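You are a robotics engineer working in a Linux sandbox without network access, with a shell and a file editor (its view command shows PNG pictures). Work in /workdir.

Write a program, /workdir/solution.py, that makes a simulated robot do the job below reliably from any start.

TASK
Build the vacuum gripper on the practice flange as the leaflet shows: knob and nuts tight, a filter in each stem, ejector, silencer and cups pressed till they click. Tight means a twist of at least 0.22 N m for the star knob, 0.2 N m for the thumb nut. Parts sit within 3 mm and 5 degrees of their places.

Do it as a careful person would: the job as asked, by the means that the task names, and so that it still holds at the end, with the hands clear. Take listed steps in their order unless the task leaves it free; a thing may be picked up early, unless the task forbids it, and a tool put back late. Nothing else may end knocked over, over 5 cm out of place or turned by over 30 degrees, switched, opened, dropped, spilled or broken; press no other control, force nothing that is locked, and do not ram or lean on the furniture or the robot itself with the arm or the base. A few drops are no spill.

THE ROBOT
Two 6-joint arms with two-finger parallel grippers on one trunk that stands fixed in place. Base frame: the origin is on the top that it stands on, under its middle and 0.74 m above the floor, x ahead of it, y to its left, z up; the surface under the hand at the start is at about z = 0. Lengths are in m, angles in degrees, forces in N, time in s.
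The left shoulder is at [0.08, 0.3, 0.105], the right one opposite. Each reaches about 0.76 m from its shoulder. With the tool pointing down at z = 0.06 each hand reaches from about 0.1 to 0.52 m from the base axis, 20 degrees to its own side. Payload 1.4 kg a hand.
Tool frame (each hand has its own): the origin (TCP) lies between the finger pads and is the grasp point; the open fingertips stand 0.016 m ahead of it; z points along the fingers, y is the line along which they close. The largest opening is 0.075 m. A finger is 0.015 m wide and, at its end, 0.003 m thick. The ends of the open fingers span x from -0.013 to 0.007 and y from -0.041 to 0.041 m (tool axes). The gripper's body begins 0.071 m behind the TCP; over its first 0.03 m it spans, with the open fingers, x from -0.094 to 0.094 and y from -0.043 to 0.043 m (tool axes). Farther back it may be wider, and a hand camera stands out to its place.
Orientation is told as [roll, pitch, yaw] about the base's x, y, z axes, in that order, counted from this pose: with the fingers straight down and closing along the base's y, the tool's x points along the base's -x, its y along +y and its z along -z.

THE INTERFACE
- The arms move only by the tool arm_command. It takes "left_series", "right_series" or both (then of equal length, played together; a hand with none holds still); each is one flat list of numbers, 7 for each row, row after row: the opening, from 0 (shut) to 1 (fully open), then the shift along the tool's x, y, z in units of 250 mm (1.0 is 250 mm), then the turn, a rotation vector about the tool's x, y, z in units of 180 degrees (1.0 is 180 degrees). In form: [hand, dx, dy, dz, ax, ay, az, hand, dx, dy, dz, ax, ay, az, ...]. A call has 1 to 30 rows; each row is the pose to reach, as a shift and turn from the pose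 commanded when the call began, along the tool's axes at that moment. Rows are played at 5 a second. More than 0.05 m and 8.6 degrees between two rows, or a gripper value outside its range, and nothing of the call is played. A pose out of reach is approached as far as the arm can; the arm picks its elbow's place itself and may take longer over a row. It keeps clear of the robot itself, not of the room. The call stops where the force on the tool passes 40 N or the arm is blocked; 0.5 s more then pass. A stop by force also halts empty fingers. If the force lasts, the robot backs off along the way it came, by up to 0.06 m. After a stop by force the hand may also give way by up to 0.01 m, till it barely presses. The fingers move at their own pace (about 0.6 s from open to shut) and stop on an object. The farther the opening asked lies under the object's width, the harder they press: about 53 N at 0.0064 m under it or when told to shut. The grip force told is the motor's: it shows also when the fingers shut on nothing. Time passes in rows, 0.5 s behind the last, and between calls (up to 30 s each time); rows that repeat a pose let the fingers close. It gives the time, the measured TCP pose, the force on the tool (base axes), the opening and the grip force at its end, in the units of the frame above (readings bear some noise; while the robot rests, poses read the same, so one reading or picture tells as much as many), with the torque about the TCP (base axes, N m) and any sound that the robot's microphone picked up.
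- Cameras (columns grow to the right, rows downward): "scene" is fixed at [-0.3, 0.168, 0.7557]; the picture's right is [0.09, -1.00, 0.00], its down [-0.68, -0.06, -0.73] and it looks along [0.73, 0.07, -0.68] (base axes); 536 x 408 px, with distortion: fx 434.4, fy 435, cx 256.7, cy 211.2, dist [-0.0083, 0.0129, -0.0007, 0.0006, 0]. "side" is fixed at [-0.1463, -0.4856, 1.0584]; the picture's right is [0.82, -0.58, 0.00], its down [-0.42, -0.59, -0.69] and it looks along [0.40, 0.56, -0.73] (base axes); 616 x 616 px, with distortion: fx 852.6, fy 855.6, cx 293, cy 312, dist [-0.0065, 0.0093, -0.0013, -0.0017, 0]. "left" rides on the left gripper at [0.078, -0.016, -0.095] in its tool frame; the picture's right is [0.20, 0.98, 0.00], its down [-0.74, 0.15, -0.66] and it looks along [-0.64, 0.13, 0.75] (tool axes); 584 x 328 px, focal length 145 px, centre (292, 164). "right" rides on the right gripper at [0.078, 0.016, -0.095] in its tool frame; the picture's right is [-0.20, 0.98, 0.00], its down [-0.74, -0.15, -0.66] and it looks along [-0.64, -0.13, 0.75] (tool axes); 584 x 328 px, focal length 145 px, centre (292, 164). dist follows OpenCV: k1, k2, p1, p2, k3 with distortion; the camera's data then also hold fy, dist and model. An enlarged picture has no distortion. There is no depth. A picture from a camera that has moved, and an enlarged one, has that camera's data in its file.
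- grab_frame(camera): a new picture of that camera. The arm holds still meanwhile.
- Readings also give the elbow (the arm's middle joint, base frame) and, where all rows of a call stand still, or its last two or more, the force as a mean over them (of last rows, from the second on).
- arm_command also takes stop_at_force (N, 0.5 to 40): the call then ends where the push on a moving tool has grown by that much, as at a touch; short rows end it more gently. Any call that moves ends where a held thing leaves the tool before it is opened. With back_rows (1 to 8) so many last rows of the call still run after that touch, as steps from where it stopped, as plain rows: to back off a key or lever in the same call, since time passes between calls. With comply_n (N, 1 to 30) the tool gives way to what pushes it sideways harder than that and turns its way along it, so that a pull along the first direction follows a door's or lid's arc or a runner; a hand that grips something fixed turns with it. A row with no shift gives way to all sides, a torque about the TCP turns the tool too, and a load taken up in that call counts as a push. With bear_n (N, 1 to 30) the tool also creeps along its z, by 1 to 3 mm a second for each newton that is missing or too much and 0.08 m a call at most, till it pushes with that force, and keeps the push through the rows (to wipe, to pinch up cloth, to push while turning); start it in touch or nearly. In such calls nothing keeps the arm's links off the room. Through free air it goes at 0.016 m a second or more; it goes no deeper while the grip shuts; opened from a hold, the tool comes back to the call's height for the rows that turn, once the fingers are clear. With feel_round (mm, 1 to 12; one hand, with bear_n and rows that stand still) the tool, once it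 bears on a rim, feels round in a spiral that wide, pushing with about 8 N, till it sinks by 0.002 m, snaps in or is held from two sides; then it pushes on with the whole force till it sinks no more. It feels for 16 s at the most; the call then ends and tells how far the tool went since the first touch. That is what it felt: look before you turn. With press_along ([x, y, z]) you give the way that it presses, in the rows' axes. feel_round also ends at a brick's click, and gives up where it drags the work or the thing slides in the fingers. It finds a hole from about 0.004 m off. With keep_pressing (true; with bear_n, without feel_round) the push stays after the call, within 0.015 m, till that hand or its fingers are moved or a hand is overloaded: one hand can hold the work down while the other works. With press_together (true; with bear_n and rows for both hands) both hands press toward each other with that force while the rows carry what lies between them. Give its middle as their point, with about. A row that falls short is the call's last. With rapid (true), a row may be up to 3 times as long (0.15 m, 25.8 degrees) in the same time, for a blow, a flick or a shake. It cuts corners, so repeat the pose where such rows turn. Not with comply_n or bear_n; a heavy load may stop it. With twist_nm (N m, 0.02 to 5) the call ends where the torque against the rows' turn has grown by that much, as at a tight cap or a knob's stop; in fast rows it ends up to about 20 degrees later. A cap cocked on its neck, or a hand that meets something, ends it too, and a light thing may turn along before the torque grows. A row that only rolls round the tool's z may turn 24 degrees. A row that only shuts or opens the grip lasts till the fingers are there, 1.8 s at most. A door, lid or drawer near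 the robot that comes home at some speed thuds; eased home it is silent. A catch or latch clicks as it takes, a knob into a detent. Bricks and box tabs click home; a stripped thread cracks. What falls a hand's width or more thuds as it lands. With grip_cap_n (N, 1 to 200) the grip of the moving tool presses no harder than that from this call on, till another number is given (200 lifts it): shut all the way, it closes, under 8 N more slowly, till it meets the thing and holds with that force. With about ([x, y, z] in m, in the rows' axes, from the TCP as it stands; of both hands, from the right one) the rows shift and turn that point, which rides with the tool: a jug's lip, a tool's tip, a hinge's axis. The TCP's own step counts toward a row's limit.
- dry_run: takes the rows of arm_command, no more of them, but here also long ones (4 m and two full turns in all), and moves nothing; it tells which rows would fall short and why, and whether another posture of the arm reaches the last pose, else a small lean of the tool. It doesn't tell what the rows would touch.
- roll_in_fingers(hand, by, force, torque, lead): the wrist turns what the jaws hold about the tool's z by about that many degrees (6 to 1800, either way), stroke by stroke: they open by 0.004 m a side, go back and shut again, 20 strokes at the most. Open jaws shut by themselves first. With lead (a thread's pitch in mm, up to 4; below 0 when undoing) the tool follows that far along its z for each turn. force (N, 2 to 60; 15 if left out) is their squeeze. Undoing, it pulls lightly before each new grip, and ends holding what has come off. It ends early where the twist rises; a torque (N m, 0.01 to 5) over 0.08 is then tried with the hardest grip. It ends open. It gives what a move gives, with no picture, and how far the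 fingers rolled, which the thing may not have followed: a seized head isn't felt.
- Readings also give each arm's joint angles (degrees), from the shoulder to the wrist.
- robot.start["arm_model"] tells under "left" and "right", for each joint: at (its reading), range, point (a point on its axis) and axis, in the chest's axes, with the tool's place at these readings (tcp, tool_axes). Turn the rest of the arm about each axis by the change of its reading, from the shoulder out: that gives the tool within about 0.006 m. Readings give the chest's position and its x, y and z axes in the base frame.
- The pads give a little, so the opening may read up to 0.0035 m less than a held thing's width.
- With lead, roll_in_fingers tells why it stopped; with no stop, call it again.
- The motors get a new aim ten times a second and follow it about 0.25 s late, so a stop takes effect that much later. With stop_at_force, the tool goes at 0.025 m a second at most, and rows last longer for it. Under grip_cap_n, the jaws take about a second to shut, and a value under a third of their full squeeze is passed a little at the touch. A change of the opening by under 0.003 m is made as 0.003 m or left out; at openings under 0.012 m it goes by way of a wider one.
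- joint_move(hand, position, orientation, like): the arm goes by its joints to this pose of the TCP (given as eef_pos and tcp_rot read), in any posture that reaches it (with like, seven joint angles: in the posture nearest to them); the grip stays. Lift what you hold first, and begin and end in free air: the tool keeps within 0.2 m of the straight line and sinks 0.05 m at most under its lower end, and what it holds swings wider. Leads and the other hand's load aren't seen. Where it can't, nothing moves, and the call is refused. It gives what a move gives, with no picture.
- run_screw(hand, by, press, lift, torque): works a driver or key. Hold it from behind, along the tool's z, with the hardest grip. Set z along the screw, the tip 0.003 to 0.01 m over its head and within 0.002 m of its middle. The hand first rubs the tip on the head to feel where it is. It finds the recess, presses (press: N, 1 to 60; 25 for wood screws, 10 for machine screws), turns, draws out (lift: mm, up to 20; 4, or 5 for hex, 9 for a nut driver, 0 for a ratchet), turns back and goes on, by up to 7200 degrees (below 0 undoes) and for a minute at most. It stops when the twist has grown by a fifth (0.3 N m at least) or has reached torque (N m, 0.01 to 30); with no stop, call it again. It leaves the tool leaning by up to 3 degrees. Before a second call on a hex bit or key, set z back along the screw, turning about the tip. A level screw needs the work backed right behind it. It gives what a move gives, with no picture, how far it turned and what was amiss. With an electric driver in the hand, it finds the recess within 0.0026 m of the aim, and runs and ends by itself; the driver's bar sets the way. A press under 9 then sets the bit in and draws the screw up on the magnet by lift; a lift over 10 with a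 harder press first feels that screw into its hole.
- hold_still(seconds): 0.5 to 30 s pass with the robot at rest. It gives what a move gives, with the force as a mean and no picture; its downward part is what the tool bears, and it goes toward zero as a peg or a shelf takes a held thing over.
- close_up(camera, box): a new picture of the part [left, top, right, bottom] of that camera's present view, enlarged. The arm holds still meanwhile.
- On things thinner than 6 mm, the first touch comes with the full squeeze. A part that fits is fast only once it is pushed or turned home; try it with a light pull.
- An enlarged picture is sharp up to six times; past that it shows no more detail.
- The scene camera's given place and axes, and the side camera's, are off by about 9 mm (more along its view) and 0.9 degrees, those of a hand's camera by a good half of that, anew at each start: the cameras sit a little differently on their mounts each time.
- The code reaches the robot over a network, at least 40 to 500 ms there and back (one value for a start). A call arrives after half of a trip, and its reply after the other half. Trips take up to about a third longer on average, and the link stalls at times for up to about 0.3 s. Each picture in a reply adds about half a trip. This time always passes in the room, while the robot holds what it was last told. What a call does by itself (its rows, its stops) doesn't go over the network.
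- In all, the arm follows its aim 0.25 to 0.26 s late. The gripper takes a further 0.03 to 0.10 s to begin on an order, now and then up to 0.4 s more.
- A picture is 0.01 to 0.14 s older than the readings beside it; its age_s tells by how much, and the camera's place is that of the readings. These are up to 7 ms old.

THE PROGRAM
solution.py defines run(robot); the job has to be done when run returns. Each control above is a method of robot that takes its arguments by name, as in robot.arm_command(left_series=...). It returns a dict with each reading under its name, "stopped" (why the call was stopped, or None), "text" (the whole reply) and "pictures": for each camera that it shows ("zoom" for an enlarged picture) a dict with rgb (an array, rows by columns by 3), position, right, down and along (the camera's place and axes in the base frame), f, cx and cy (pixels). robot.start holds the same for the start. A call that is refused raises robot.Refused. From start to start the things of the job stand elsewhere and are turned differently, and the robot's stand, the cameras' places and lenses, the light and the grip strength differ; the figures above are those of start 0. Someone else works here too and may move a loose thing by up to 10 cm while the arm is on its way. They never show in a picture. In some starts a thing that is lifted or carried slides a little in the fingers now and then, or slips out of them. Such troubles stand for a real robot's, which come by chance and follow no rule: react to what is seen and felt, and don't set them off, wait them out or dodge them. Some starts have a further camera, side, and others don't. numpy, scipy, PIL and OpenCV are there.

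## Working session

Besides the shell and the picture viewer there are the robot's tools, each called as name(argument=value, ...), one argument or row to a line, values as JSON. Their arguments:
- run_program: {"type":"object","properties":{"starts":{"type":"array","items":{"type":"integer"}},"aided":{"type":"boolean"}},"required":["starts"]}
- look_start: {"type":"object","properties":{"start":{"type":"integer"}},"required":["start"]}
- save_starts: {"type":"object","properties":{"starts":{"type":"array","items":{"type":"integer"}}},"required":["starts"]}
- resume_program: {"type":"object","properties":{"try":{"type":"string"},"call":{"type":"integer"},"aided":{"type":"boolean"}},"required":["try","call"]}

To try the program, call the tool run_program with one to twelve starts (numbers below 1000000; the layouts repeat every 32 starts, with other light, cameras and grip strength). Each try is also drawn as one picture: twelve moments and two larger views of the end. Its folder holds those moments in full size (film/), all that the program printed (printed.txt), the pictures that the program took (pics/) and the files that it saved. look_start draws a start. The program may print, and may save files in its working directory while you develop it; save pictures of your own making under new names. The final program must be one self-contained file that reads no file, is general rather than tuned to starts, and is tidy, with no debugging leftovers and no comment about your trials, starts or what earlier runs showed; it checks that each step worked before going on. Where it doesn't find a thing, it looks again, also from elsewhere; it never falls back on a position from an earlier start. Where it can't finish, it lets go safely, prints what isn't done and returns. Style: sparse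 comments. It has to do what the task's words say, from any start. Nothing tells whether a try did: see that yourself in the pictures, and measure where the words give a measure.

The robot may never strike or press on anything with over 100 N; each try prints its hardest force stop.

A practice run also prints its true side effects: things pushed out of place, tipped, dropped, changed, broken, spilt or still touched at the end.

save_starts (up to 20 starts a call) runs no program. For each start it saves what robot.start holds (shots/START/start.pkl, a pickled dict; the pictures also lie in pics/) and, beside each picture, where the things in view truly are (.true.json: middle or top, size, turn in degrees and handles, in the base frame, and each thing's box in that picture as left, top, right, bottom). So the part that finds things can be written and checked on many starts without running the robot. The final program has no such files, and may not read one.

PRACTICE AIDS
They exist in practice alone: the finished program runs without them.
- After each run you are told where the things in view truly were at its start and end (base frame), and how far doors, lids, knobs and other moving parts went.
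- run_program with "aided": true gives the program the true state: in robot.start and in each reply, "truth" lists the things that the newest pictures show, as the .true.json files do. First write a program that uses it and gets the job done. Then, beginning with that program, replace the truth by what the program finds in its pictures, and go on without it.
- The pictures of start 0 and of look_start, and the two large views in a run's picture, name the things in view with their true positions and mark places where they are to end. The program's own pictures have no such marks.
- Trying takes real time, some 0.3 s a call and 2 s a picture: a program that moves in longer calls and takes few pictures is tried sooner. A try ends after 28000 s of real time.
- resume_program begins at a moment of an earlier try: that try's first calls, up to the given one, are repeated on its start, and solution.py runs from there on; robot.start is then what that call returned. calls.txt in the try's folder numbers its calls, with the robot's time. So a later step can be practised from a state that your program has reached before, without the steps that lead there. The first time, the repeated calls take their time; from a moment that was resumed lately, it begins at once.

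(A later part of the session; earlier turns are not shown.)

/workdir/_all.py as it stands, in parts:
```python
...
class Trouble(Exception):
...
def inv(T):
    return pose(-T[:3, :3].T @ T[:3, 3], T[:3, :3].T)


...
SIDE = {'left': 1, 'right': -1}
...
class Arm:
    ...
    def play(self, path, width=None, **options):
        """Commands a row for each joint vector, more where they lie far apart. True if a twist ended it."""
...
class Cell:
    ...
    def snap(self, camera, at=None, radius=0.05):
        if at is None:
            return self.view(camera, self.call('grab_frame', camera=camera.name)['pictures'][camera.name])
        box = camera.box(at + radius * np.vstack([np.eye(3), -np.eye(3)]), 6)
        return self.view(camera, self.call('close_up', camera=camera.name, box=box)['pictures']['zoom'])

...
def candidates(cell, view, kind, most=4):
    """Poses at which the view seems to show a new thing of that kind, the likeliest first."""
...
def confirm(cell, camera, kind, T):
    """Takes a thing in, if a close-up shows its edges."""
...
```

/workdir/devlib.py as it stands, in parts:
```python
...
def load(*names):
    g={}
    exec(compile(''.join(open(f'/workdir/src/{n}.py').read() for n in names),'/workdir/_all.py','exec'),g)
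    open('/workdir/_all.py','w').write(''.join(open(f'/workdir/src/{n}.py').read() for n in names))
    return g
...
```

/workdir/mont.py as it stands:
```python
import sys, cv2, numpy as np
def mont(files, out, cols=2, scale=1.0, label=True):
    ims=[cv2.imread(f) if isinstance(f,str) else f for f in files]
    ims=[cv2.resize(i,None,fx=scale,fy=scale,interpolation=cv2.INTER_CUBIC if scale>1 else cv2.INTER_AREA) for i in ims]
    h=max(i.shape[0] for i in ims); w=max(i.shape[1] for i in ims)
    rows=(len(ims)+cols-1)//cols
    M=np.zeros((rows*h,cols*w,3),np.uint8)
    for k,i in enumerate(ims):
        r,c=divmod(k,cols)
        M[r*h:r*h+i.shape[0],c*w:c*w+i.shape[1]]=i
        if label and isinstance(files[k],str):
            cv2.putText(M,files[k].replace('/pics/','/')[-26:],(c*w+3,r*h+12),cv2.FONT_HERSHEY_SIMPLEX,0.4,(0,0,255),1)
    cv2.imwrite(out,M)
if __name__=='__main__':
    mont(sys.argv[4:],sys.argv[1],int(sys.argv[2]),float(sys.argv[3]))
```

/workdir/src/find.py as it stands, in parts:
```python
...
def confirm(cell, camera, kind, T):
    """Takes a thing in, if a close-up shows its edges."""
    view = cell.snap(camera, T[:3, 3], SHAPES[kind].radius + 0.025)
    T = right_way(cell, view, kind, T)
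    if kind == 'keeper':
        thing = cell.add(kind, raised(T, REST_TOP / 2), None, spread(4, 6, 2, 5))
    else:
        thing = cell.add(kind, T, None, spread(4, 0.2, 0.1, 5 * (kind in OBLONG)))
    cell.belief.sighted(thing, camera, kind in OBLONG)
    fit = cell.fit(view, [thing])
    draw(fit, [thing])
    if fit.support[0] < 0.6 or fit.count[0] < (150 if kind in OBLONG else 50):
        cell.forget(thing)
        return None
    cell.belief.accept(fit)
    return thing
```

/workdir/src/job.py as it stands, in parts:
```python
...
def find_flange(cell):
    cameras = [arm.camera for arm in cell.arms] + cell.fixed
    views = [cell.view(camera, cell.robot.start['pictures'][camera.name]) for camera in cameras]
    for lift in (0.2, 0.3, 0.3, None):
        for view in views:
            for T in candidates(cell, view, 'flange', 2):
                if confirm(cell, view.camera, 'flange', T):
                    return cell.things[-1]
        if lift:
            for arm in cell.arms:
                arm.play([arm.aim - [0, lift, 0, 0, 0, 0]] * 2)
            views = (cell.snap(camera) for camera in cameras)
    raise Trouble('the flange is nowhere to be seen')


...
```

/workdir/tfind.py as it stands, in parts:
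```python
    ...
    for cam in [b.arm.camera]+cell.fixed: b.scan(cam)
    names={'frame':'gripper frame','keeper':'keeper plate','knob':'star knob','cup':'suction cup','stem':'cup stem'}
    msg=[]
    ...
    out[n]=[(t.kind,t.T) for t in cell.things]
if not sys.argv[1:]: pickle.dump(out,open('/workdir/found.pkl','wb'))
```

```bash
cd /workdir; rm -f v/*.png; python3 mont.py v/a.png 3 0.6 /tmp/f/0/fits/000[4-8]_0.jpg /tmp/f/0/fits/0011_0.jpg
```

```text
(no output)
```

View /workdir/v/a.png

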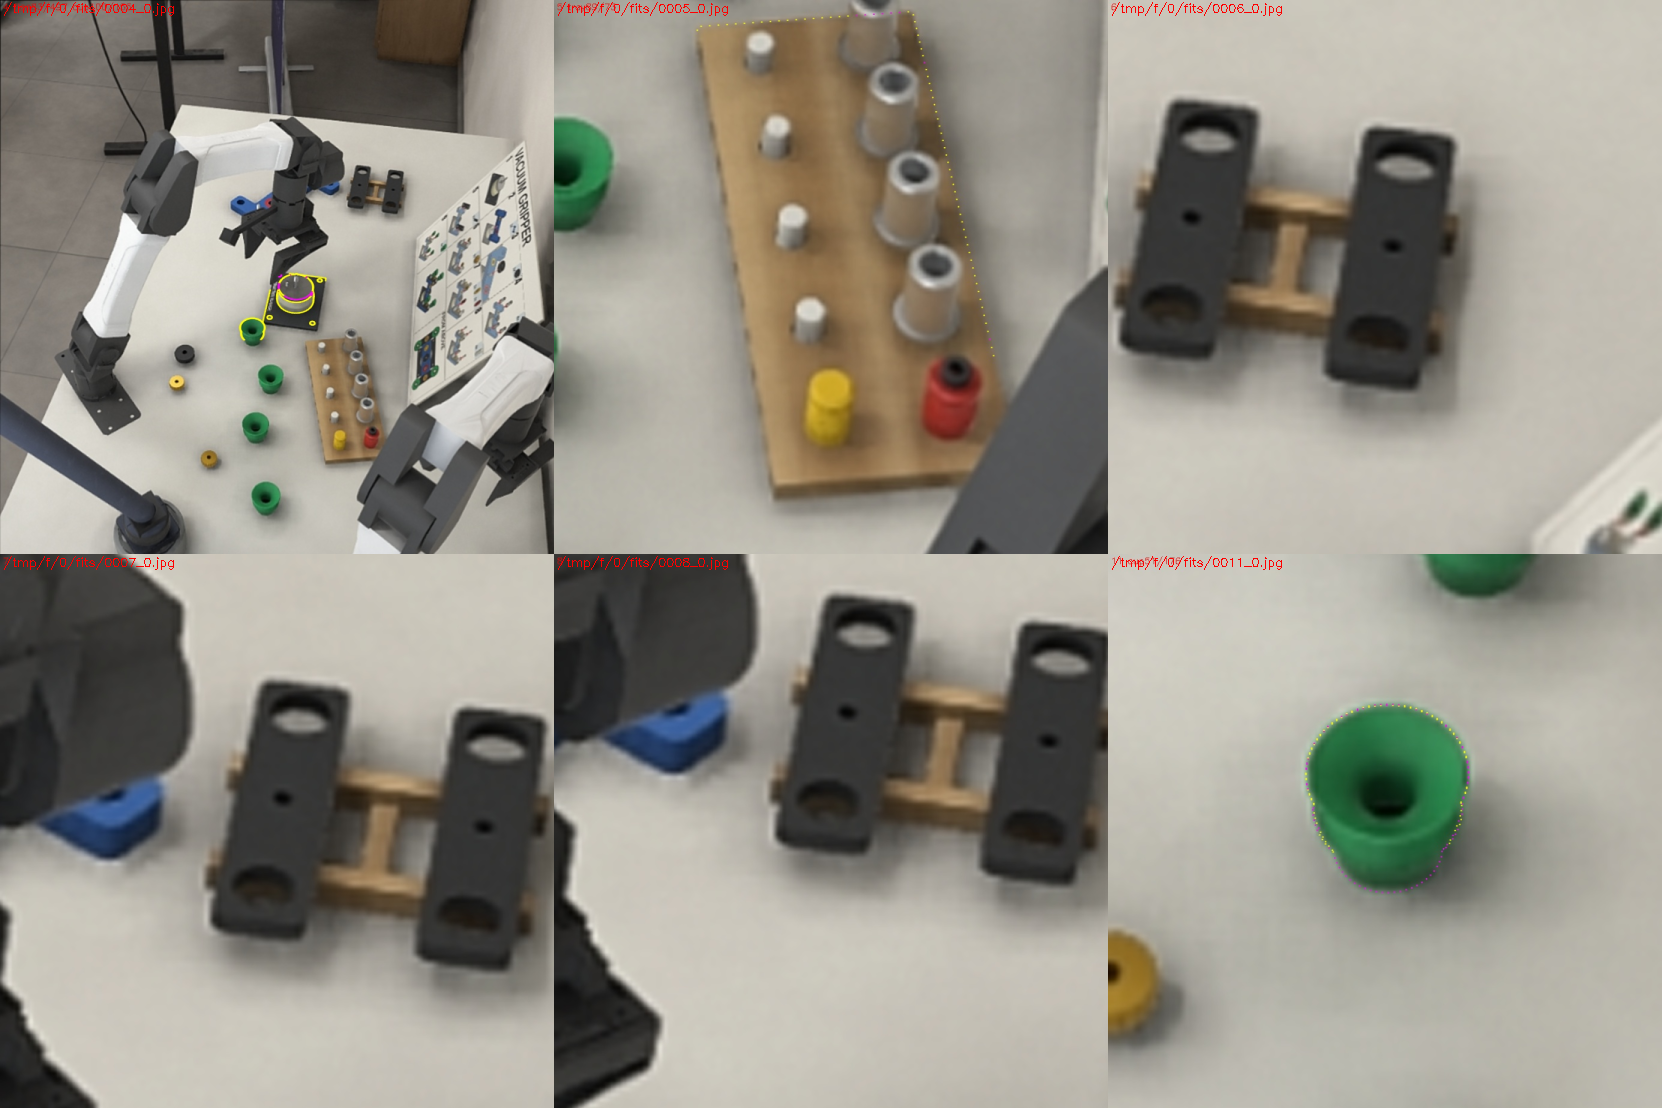

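```bash
cd /workdir; sed -i 's/raised(T, REST_TOP \/ 2)/raised(T, REST_TOP * MM \/ 2)/' src/find.py; sed -i 's/ \& view.free(uv) \& (apply(thing.T, P)\[:, 2\] > -0.002)/ \& view.free(uv)/' src/vision.py; sed -i "s/^out={}/box=g['Camera'].box; g['Camera'].box=lambda s,p,m: box(s,p,2)\nout={}/" tfind.py; python3 tfind.py
```

```text
0 left flange [-1. -6.] 0 lacking [('frame', 0)] [] calls 14 2.9s
1 left flange [-1. -6.] -1 lacking [('tray', 0), ('keeper', 1)] [] calls 22 3.4s
2 left flange [-1.  3.] 0 lacking [('frame', 0)] [] calls 18 3.3s
3 left flange [-3.  0.] 0 lacking [('tray', 0)] [] calls 17 2.9s
4 left flange [ 1. -2.] 0 lacking [] [] calls 16 2.6s
5 NO FLANGE
6 right flange [-6.  9.] 0 lacking [] ['cup off 17'] calls 20 3.6s
7 left flange [-4.  1.] 1 lacking [('frame', 0)] [] calls 14 2.7s
8 left flange [ 2. 11.] 0 lacking [] [] calls 15 2.7s
9 left flange [-0. -4.] 0 lacking [] [] calls 15 2.7s
10 left flange [-3. -6.] -1 lacking [] ['keeper off 15'] calls 18 3.1s
11 left flange [ 2. -2.] 0 lacking [('keeper', 1)] [] calls 16 3.2s
12 left flange [9. 1.] 1 lacking [('frame', 0)] [] calls 19 3.3s
13 left flange [2. 1.] 0 lacking [] [] calls 17 3.3s
14 left flange [-8. -4.] 0 lacking [] ['keeper off 18', 'keeper off 23'] calls 15 2.8s
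15 left flange [ 1. -1.] 0 lacking [] [] calls 15 2.8s
16 left flange [-3.  1.] 0 lacking [('frame', 0)] [] calls 21 3.6s
17 left flange [-1. -6.] -1 lacking [('keeper', 1)] ['keeper off 17'] calls 16 2.9s
18 left flange [-1.  3.] 0 lacking [] [] calls 15 2.9s
19 left flange [-2. -4.] 0 lacking [] [] calls 16 2.8s
20 left flange [ 5. -1.] 0 lacking [('cup', 2), ('nut', 0)] [] calls 13 2.4s
21 left flange [-4. -4.] 0 lacking [('keeper', 1)] [] calls 19 3.4s
22 left flange [-2.  0.] 1 lacking [] [] calls 15 2.8s
23 left flange [-7.  3.] 0 lacking [] [] calls 16 3.5s
24 left flange [-5. -3.] 0 lacking [] [] calls 23 3.7s
25 left flange [-7. -4.] 0 lacking [('tray', 0), ('keeper', 0)] [] calls 17 3.1s
26 left flange [2. 4.] 0 lacking [('frame', 0)] [] calls 16 3.1s
27 left flange [-3. -6.] 0 lacking [('frame', 0), ('tray', 0), ('keeper', 1)] [] calls 15 3.0s
28 left flange [ 4. -3.] 0 lacking [] [] calls 16 3.1s
29 left flange [-7.  1.] 0 lacking [('frame', 0)] [] calls 14 2.7s
30 left flange [-1. -2.] 0 lacking [('tray', 0)] [] calls 18 3.5s
31 left flange [ 7. -0.] 0 lacking [('tray', 0)] [] calls 19 3.1s
```

```bash
cd /workdir; cut -c1-150 /tmp/f/5/notes.txt; echo; cut -c1-150 /tmp/f/20/notes.txt; rm -f v/*.png; python3 mont.py v/a.png 3 0.9 shots/5/pics/000_{left,side,scene}.png shots/20/pics/000_{left,side,scene}.png
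```

```text
[0 0]    candidate flange [408.  480.1   0. ] [ 0.   0.  82.5] 0.71
[1 0]    look left flan6/500 x2 0 UNSOUND
[1 0]    candidate flange [389.7 465.5   0. ] [ 0.   0.  82.5] 0.73
[2 0]    look scene flan38/500 x2 24 UNSOUND

[0 0]    candidate flange [444.7 267.6   0. ] [ 0.   0.  52.5] 0.60
[1 0]    look left flan89/500 x2 3 
[2 0]    look left flan86/500 x2 1 
[2 0]    candidate frame [500.6 542.9   0. ] [ 0.   0.  52.5] 0.61
[3 0]    look left fram66/500 x2 3 
[3 0] found frame left [500.4 546.7   0. ] [   0.     0.  -129.1]
[3 0]    candidate knob [643. 374.   0.] [0. 0. 0.] 0.53
[4 0]    look left knob47/110 x2 5 UNSOUND
[5 0]    look side flan91/500 fram86/500 x2 9 
[5 0]    candidate tray [367.1   7.7   0. ] [ 0.  0. 30.] 0.59
[6 0]    look side tray81/171 x2 15 
[6 0] found tray side [354.1  -3.8   0. ] [   0.     0.1 -148.2]
[6 0]    candidate keeper [731.5 369.1   0. ] [  0.    0.  157.5] 0.85
[6 0]    candidate keeper [665.9 394.2   0. ] [  0.    0.  157.5] 0.83
[7 0]    look side keep81/250 x2 3 
[7 0] found keeper side [731.8 372.1  13.6] [  0.7  -0.7 159.5]
[8 0]    look side keep86/251 x2 4 
[8 0] found keeper side [664.6 398.1  14.5] [  0.5  -0.1 159.4]
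[8 0]    candidate knob [268. 314.   0.] [0. 0. 0.] 0.87
[8 0]    candidate knob [103. 548.   0.] [0. 0. 0.] 0.58
[9 0]    look side knob100/113 x2 1 
[9 0] found knob side [265.7 311.8   0. ] [ 0. -0. -0.]
[10 0]    look scene tray92/140 stem42/137 stem89/139 stem79/161 stem74/183 filt100/41 filt100/39 filt100/39 sile100/84 ejec93/122 x2 2 
[10 0]    candidate cup [202.  47.   0.] [0. 0. 0.] 0.96
[10 0]    candidate cup [115.  -1.   0.] [0. 0. 0.] 0.85
[10 0]    candidate cup [238. 149.   0.] [0. 0. 0.] 0.73
[11 0]    look scene cup96/175 x2 11 
[11 0] found cup scene [196.6  47.4  -0. ] [-0. -0.  0.]
[12 0]    look scene cup100/157 x2 5 
[12 0] found cup scene [106.2  -1.9  -0. ] [ 0. -0. -0.]
[13 0]    look scene cup100/24 x2 1 
```

View /workdir/v/a.png

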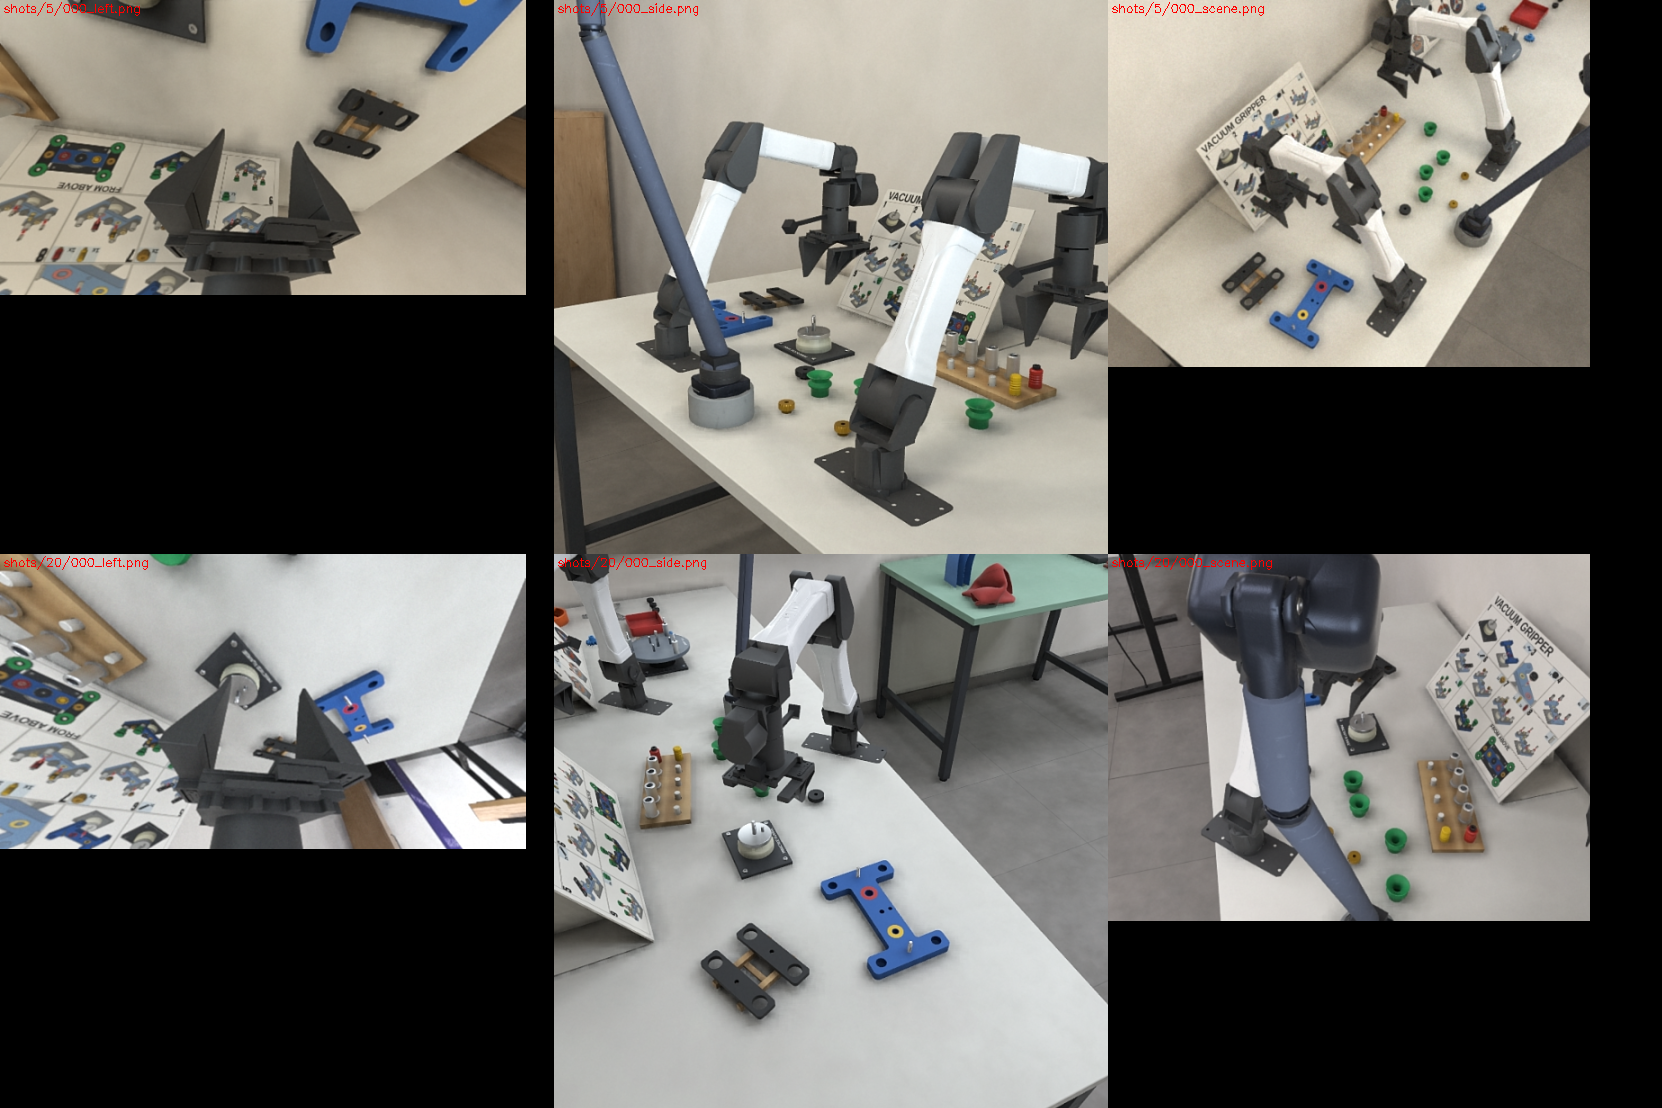

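```bash
cd /workdir; python3 - <<'E'
s=open('src/job.py').read()
a=s.index('    for lift in (0.2, 0.3, 0.3, None):'); b=s.index("    raise Trouble('the flange is nowhere")
s=s[:a]+'''    for inward in (0, 35, -25, None):
        for view in views:
            for T in candidates(cell, view, 'flange', 3):
                if confirm(cell, view.camera, 'flange', T):
                    return cell.things[-1]
        if inward is not None:
            for arm in cell.arms:
                arm.play([np.radians([-SIDE[arm.hand] * inward, -10, 95, 85, 0, 0])] * 2)
            views = (cell.snap(camera) for camera in cameras)
'''+s[b:]
open('src/job.py','w').write(s)
import pickle, numpy as np
lay=pickle.load(open('lay.pkl','rb')); found=pickle.load(open('found.pkl','rb'))
from collections import Counter
for n in range(32):
    c=Counter(t['name'] for t in lay[n]['things']); F=np.linalg.inv(lay[n]['flange'])
    print(n,dict(c) if sorted(c.values())!=[1,1,2,4,4,4] else 'all',[np.round((F@T)[:2,3],2).tolist() for k,T in found.get(n,[]) if k=='nut'], [t['yaw'] for t in lay[n]['things'] if t['name']=='cup stem'][:1])
E
```

```text
0 all [[0.36, -0.09], [0.22, -0.17]] [-120.0]
1 all [[0.24, -0.07], [0.2, -0.2]] [-118.0]
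2 all [[0.24, -0.1], [0.18, -0.16]] [-140.0]
3 all [[0.24, -0.08], [0.2, -0.17]] [-95.0]
4 all [[0.29, -0.17], [0.24, -0.1]] [-135.0]
5 all [] [-91.0]
6 all [[0.28, -0.07], [0.21, -0.17]] [-89.0]
7 all [[0.3, -0.19], [0.23, -0.13]] [-140.0]
8 all [[0.37, -0.09], [0.21, -0.14]] [-126.0]
9 all [[0.2, -0.19], [0.26, -0.11]] [-143.0]
10 all [[0.28, -0.15], [0.15, -0.14]] [-146.0]
11 all [[0.19, -0.15], [0.34, -0.13]] [-138.0]
12 all [[0.32, -0.13], [0.27, -0.17]] [-130.0]
13 all [[0.2, -0.17], [0.24, -0.17]] [-130.0]
14 all [[0.16, -0.14], [0.23, -0.22]] [-144.0]
15 all [[0.24, -0.07], [0.35, -0.08]] [-140.0]
16 all [[0.23, -0.15], [0.22, -0.1]] [-137.0]
17 all [[0.33, -0.15], [0.2, -0.16]] [-134.0]
18 all [[0.25, -0.1], [0.24, -0.16]] [-116.0]
19 all [[0.24, -0.19], [0.36, -0.08]] [-142.0]
20 all [] [-149.0]
21 all [[0.35, -0.08], [0.17, -0.15]] [-117.0]
22 all [[0.24, -0.09], [0.26, 0.04]] [-136.0]
23 all [[0.15, -0.14], [0.36, -0.07]] [-125.0]
24 all [[0.24, -0.1], [0.3, -0.07]] [-136.0]
25 all [[0.32, -0.18], [0.22, -0.13]] [-122.0]
26 all [[0.16, -0.16], [0.25, -0.18]] [-127.0]
27 all [[0.29, -0.12], [0.23, -0.13]] [-137.0]
28 all [[0.3, -0.08], [0.21, -0.16]] [-143.0]
29 all [[0.24, -0.08], [0.3, -0.19]] [-142.0]
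30 all [[0.2, -0.2], [0.16, -0.15]] [-145.0]
31 all [[0.34, -0.15], [0.27, -0.13]] [-138.0]
```

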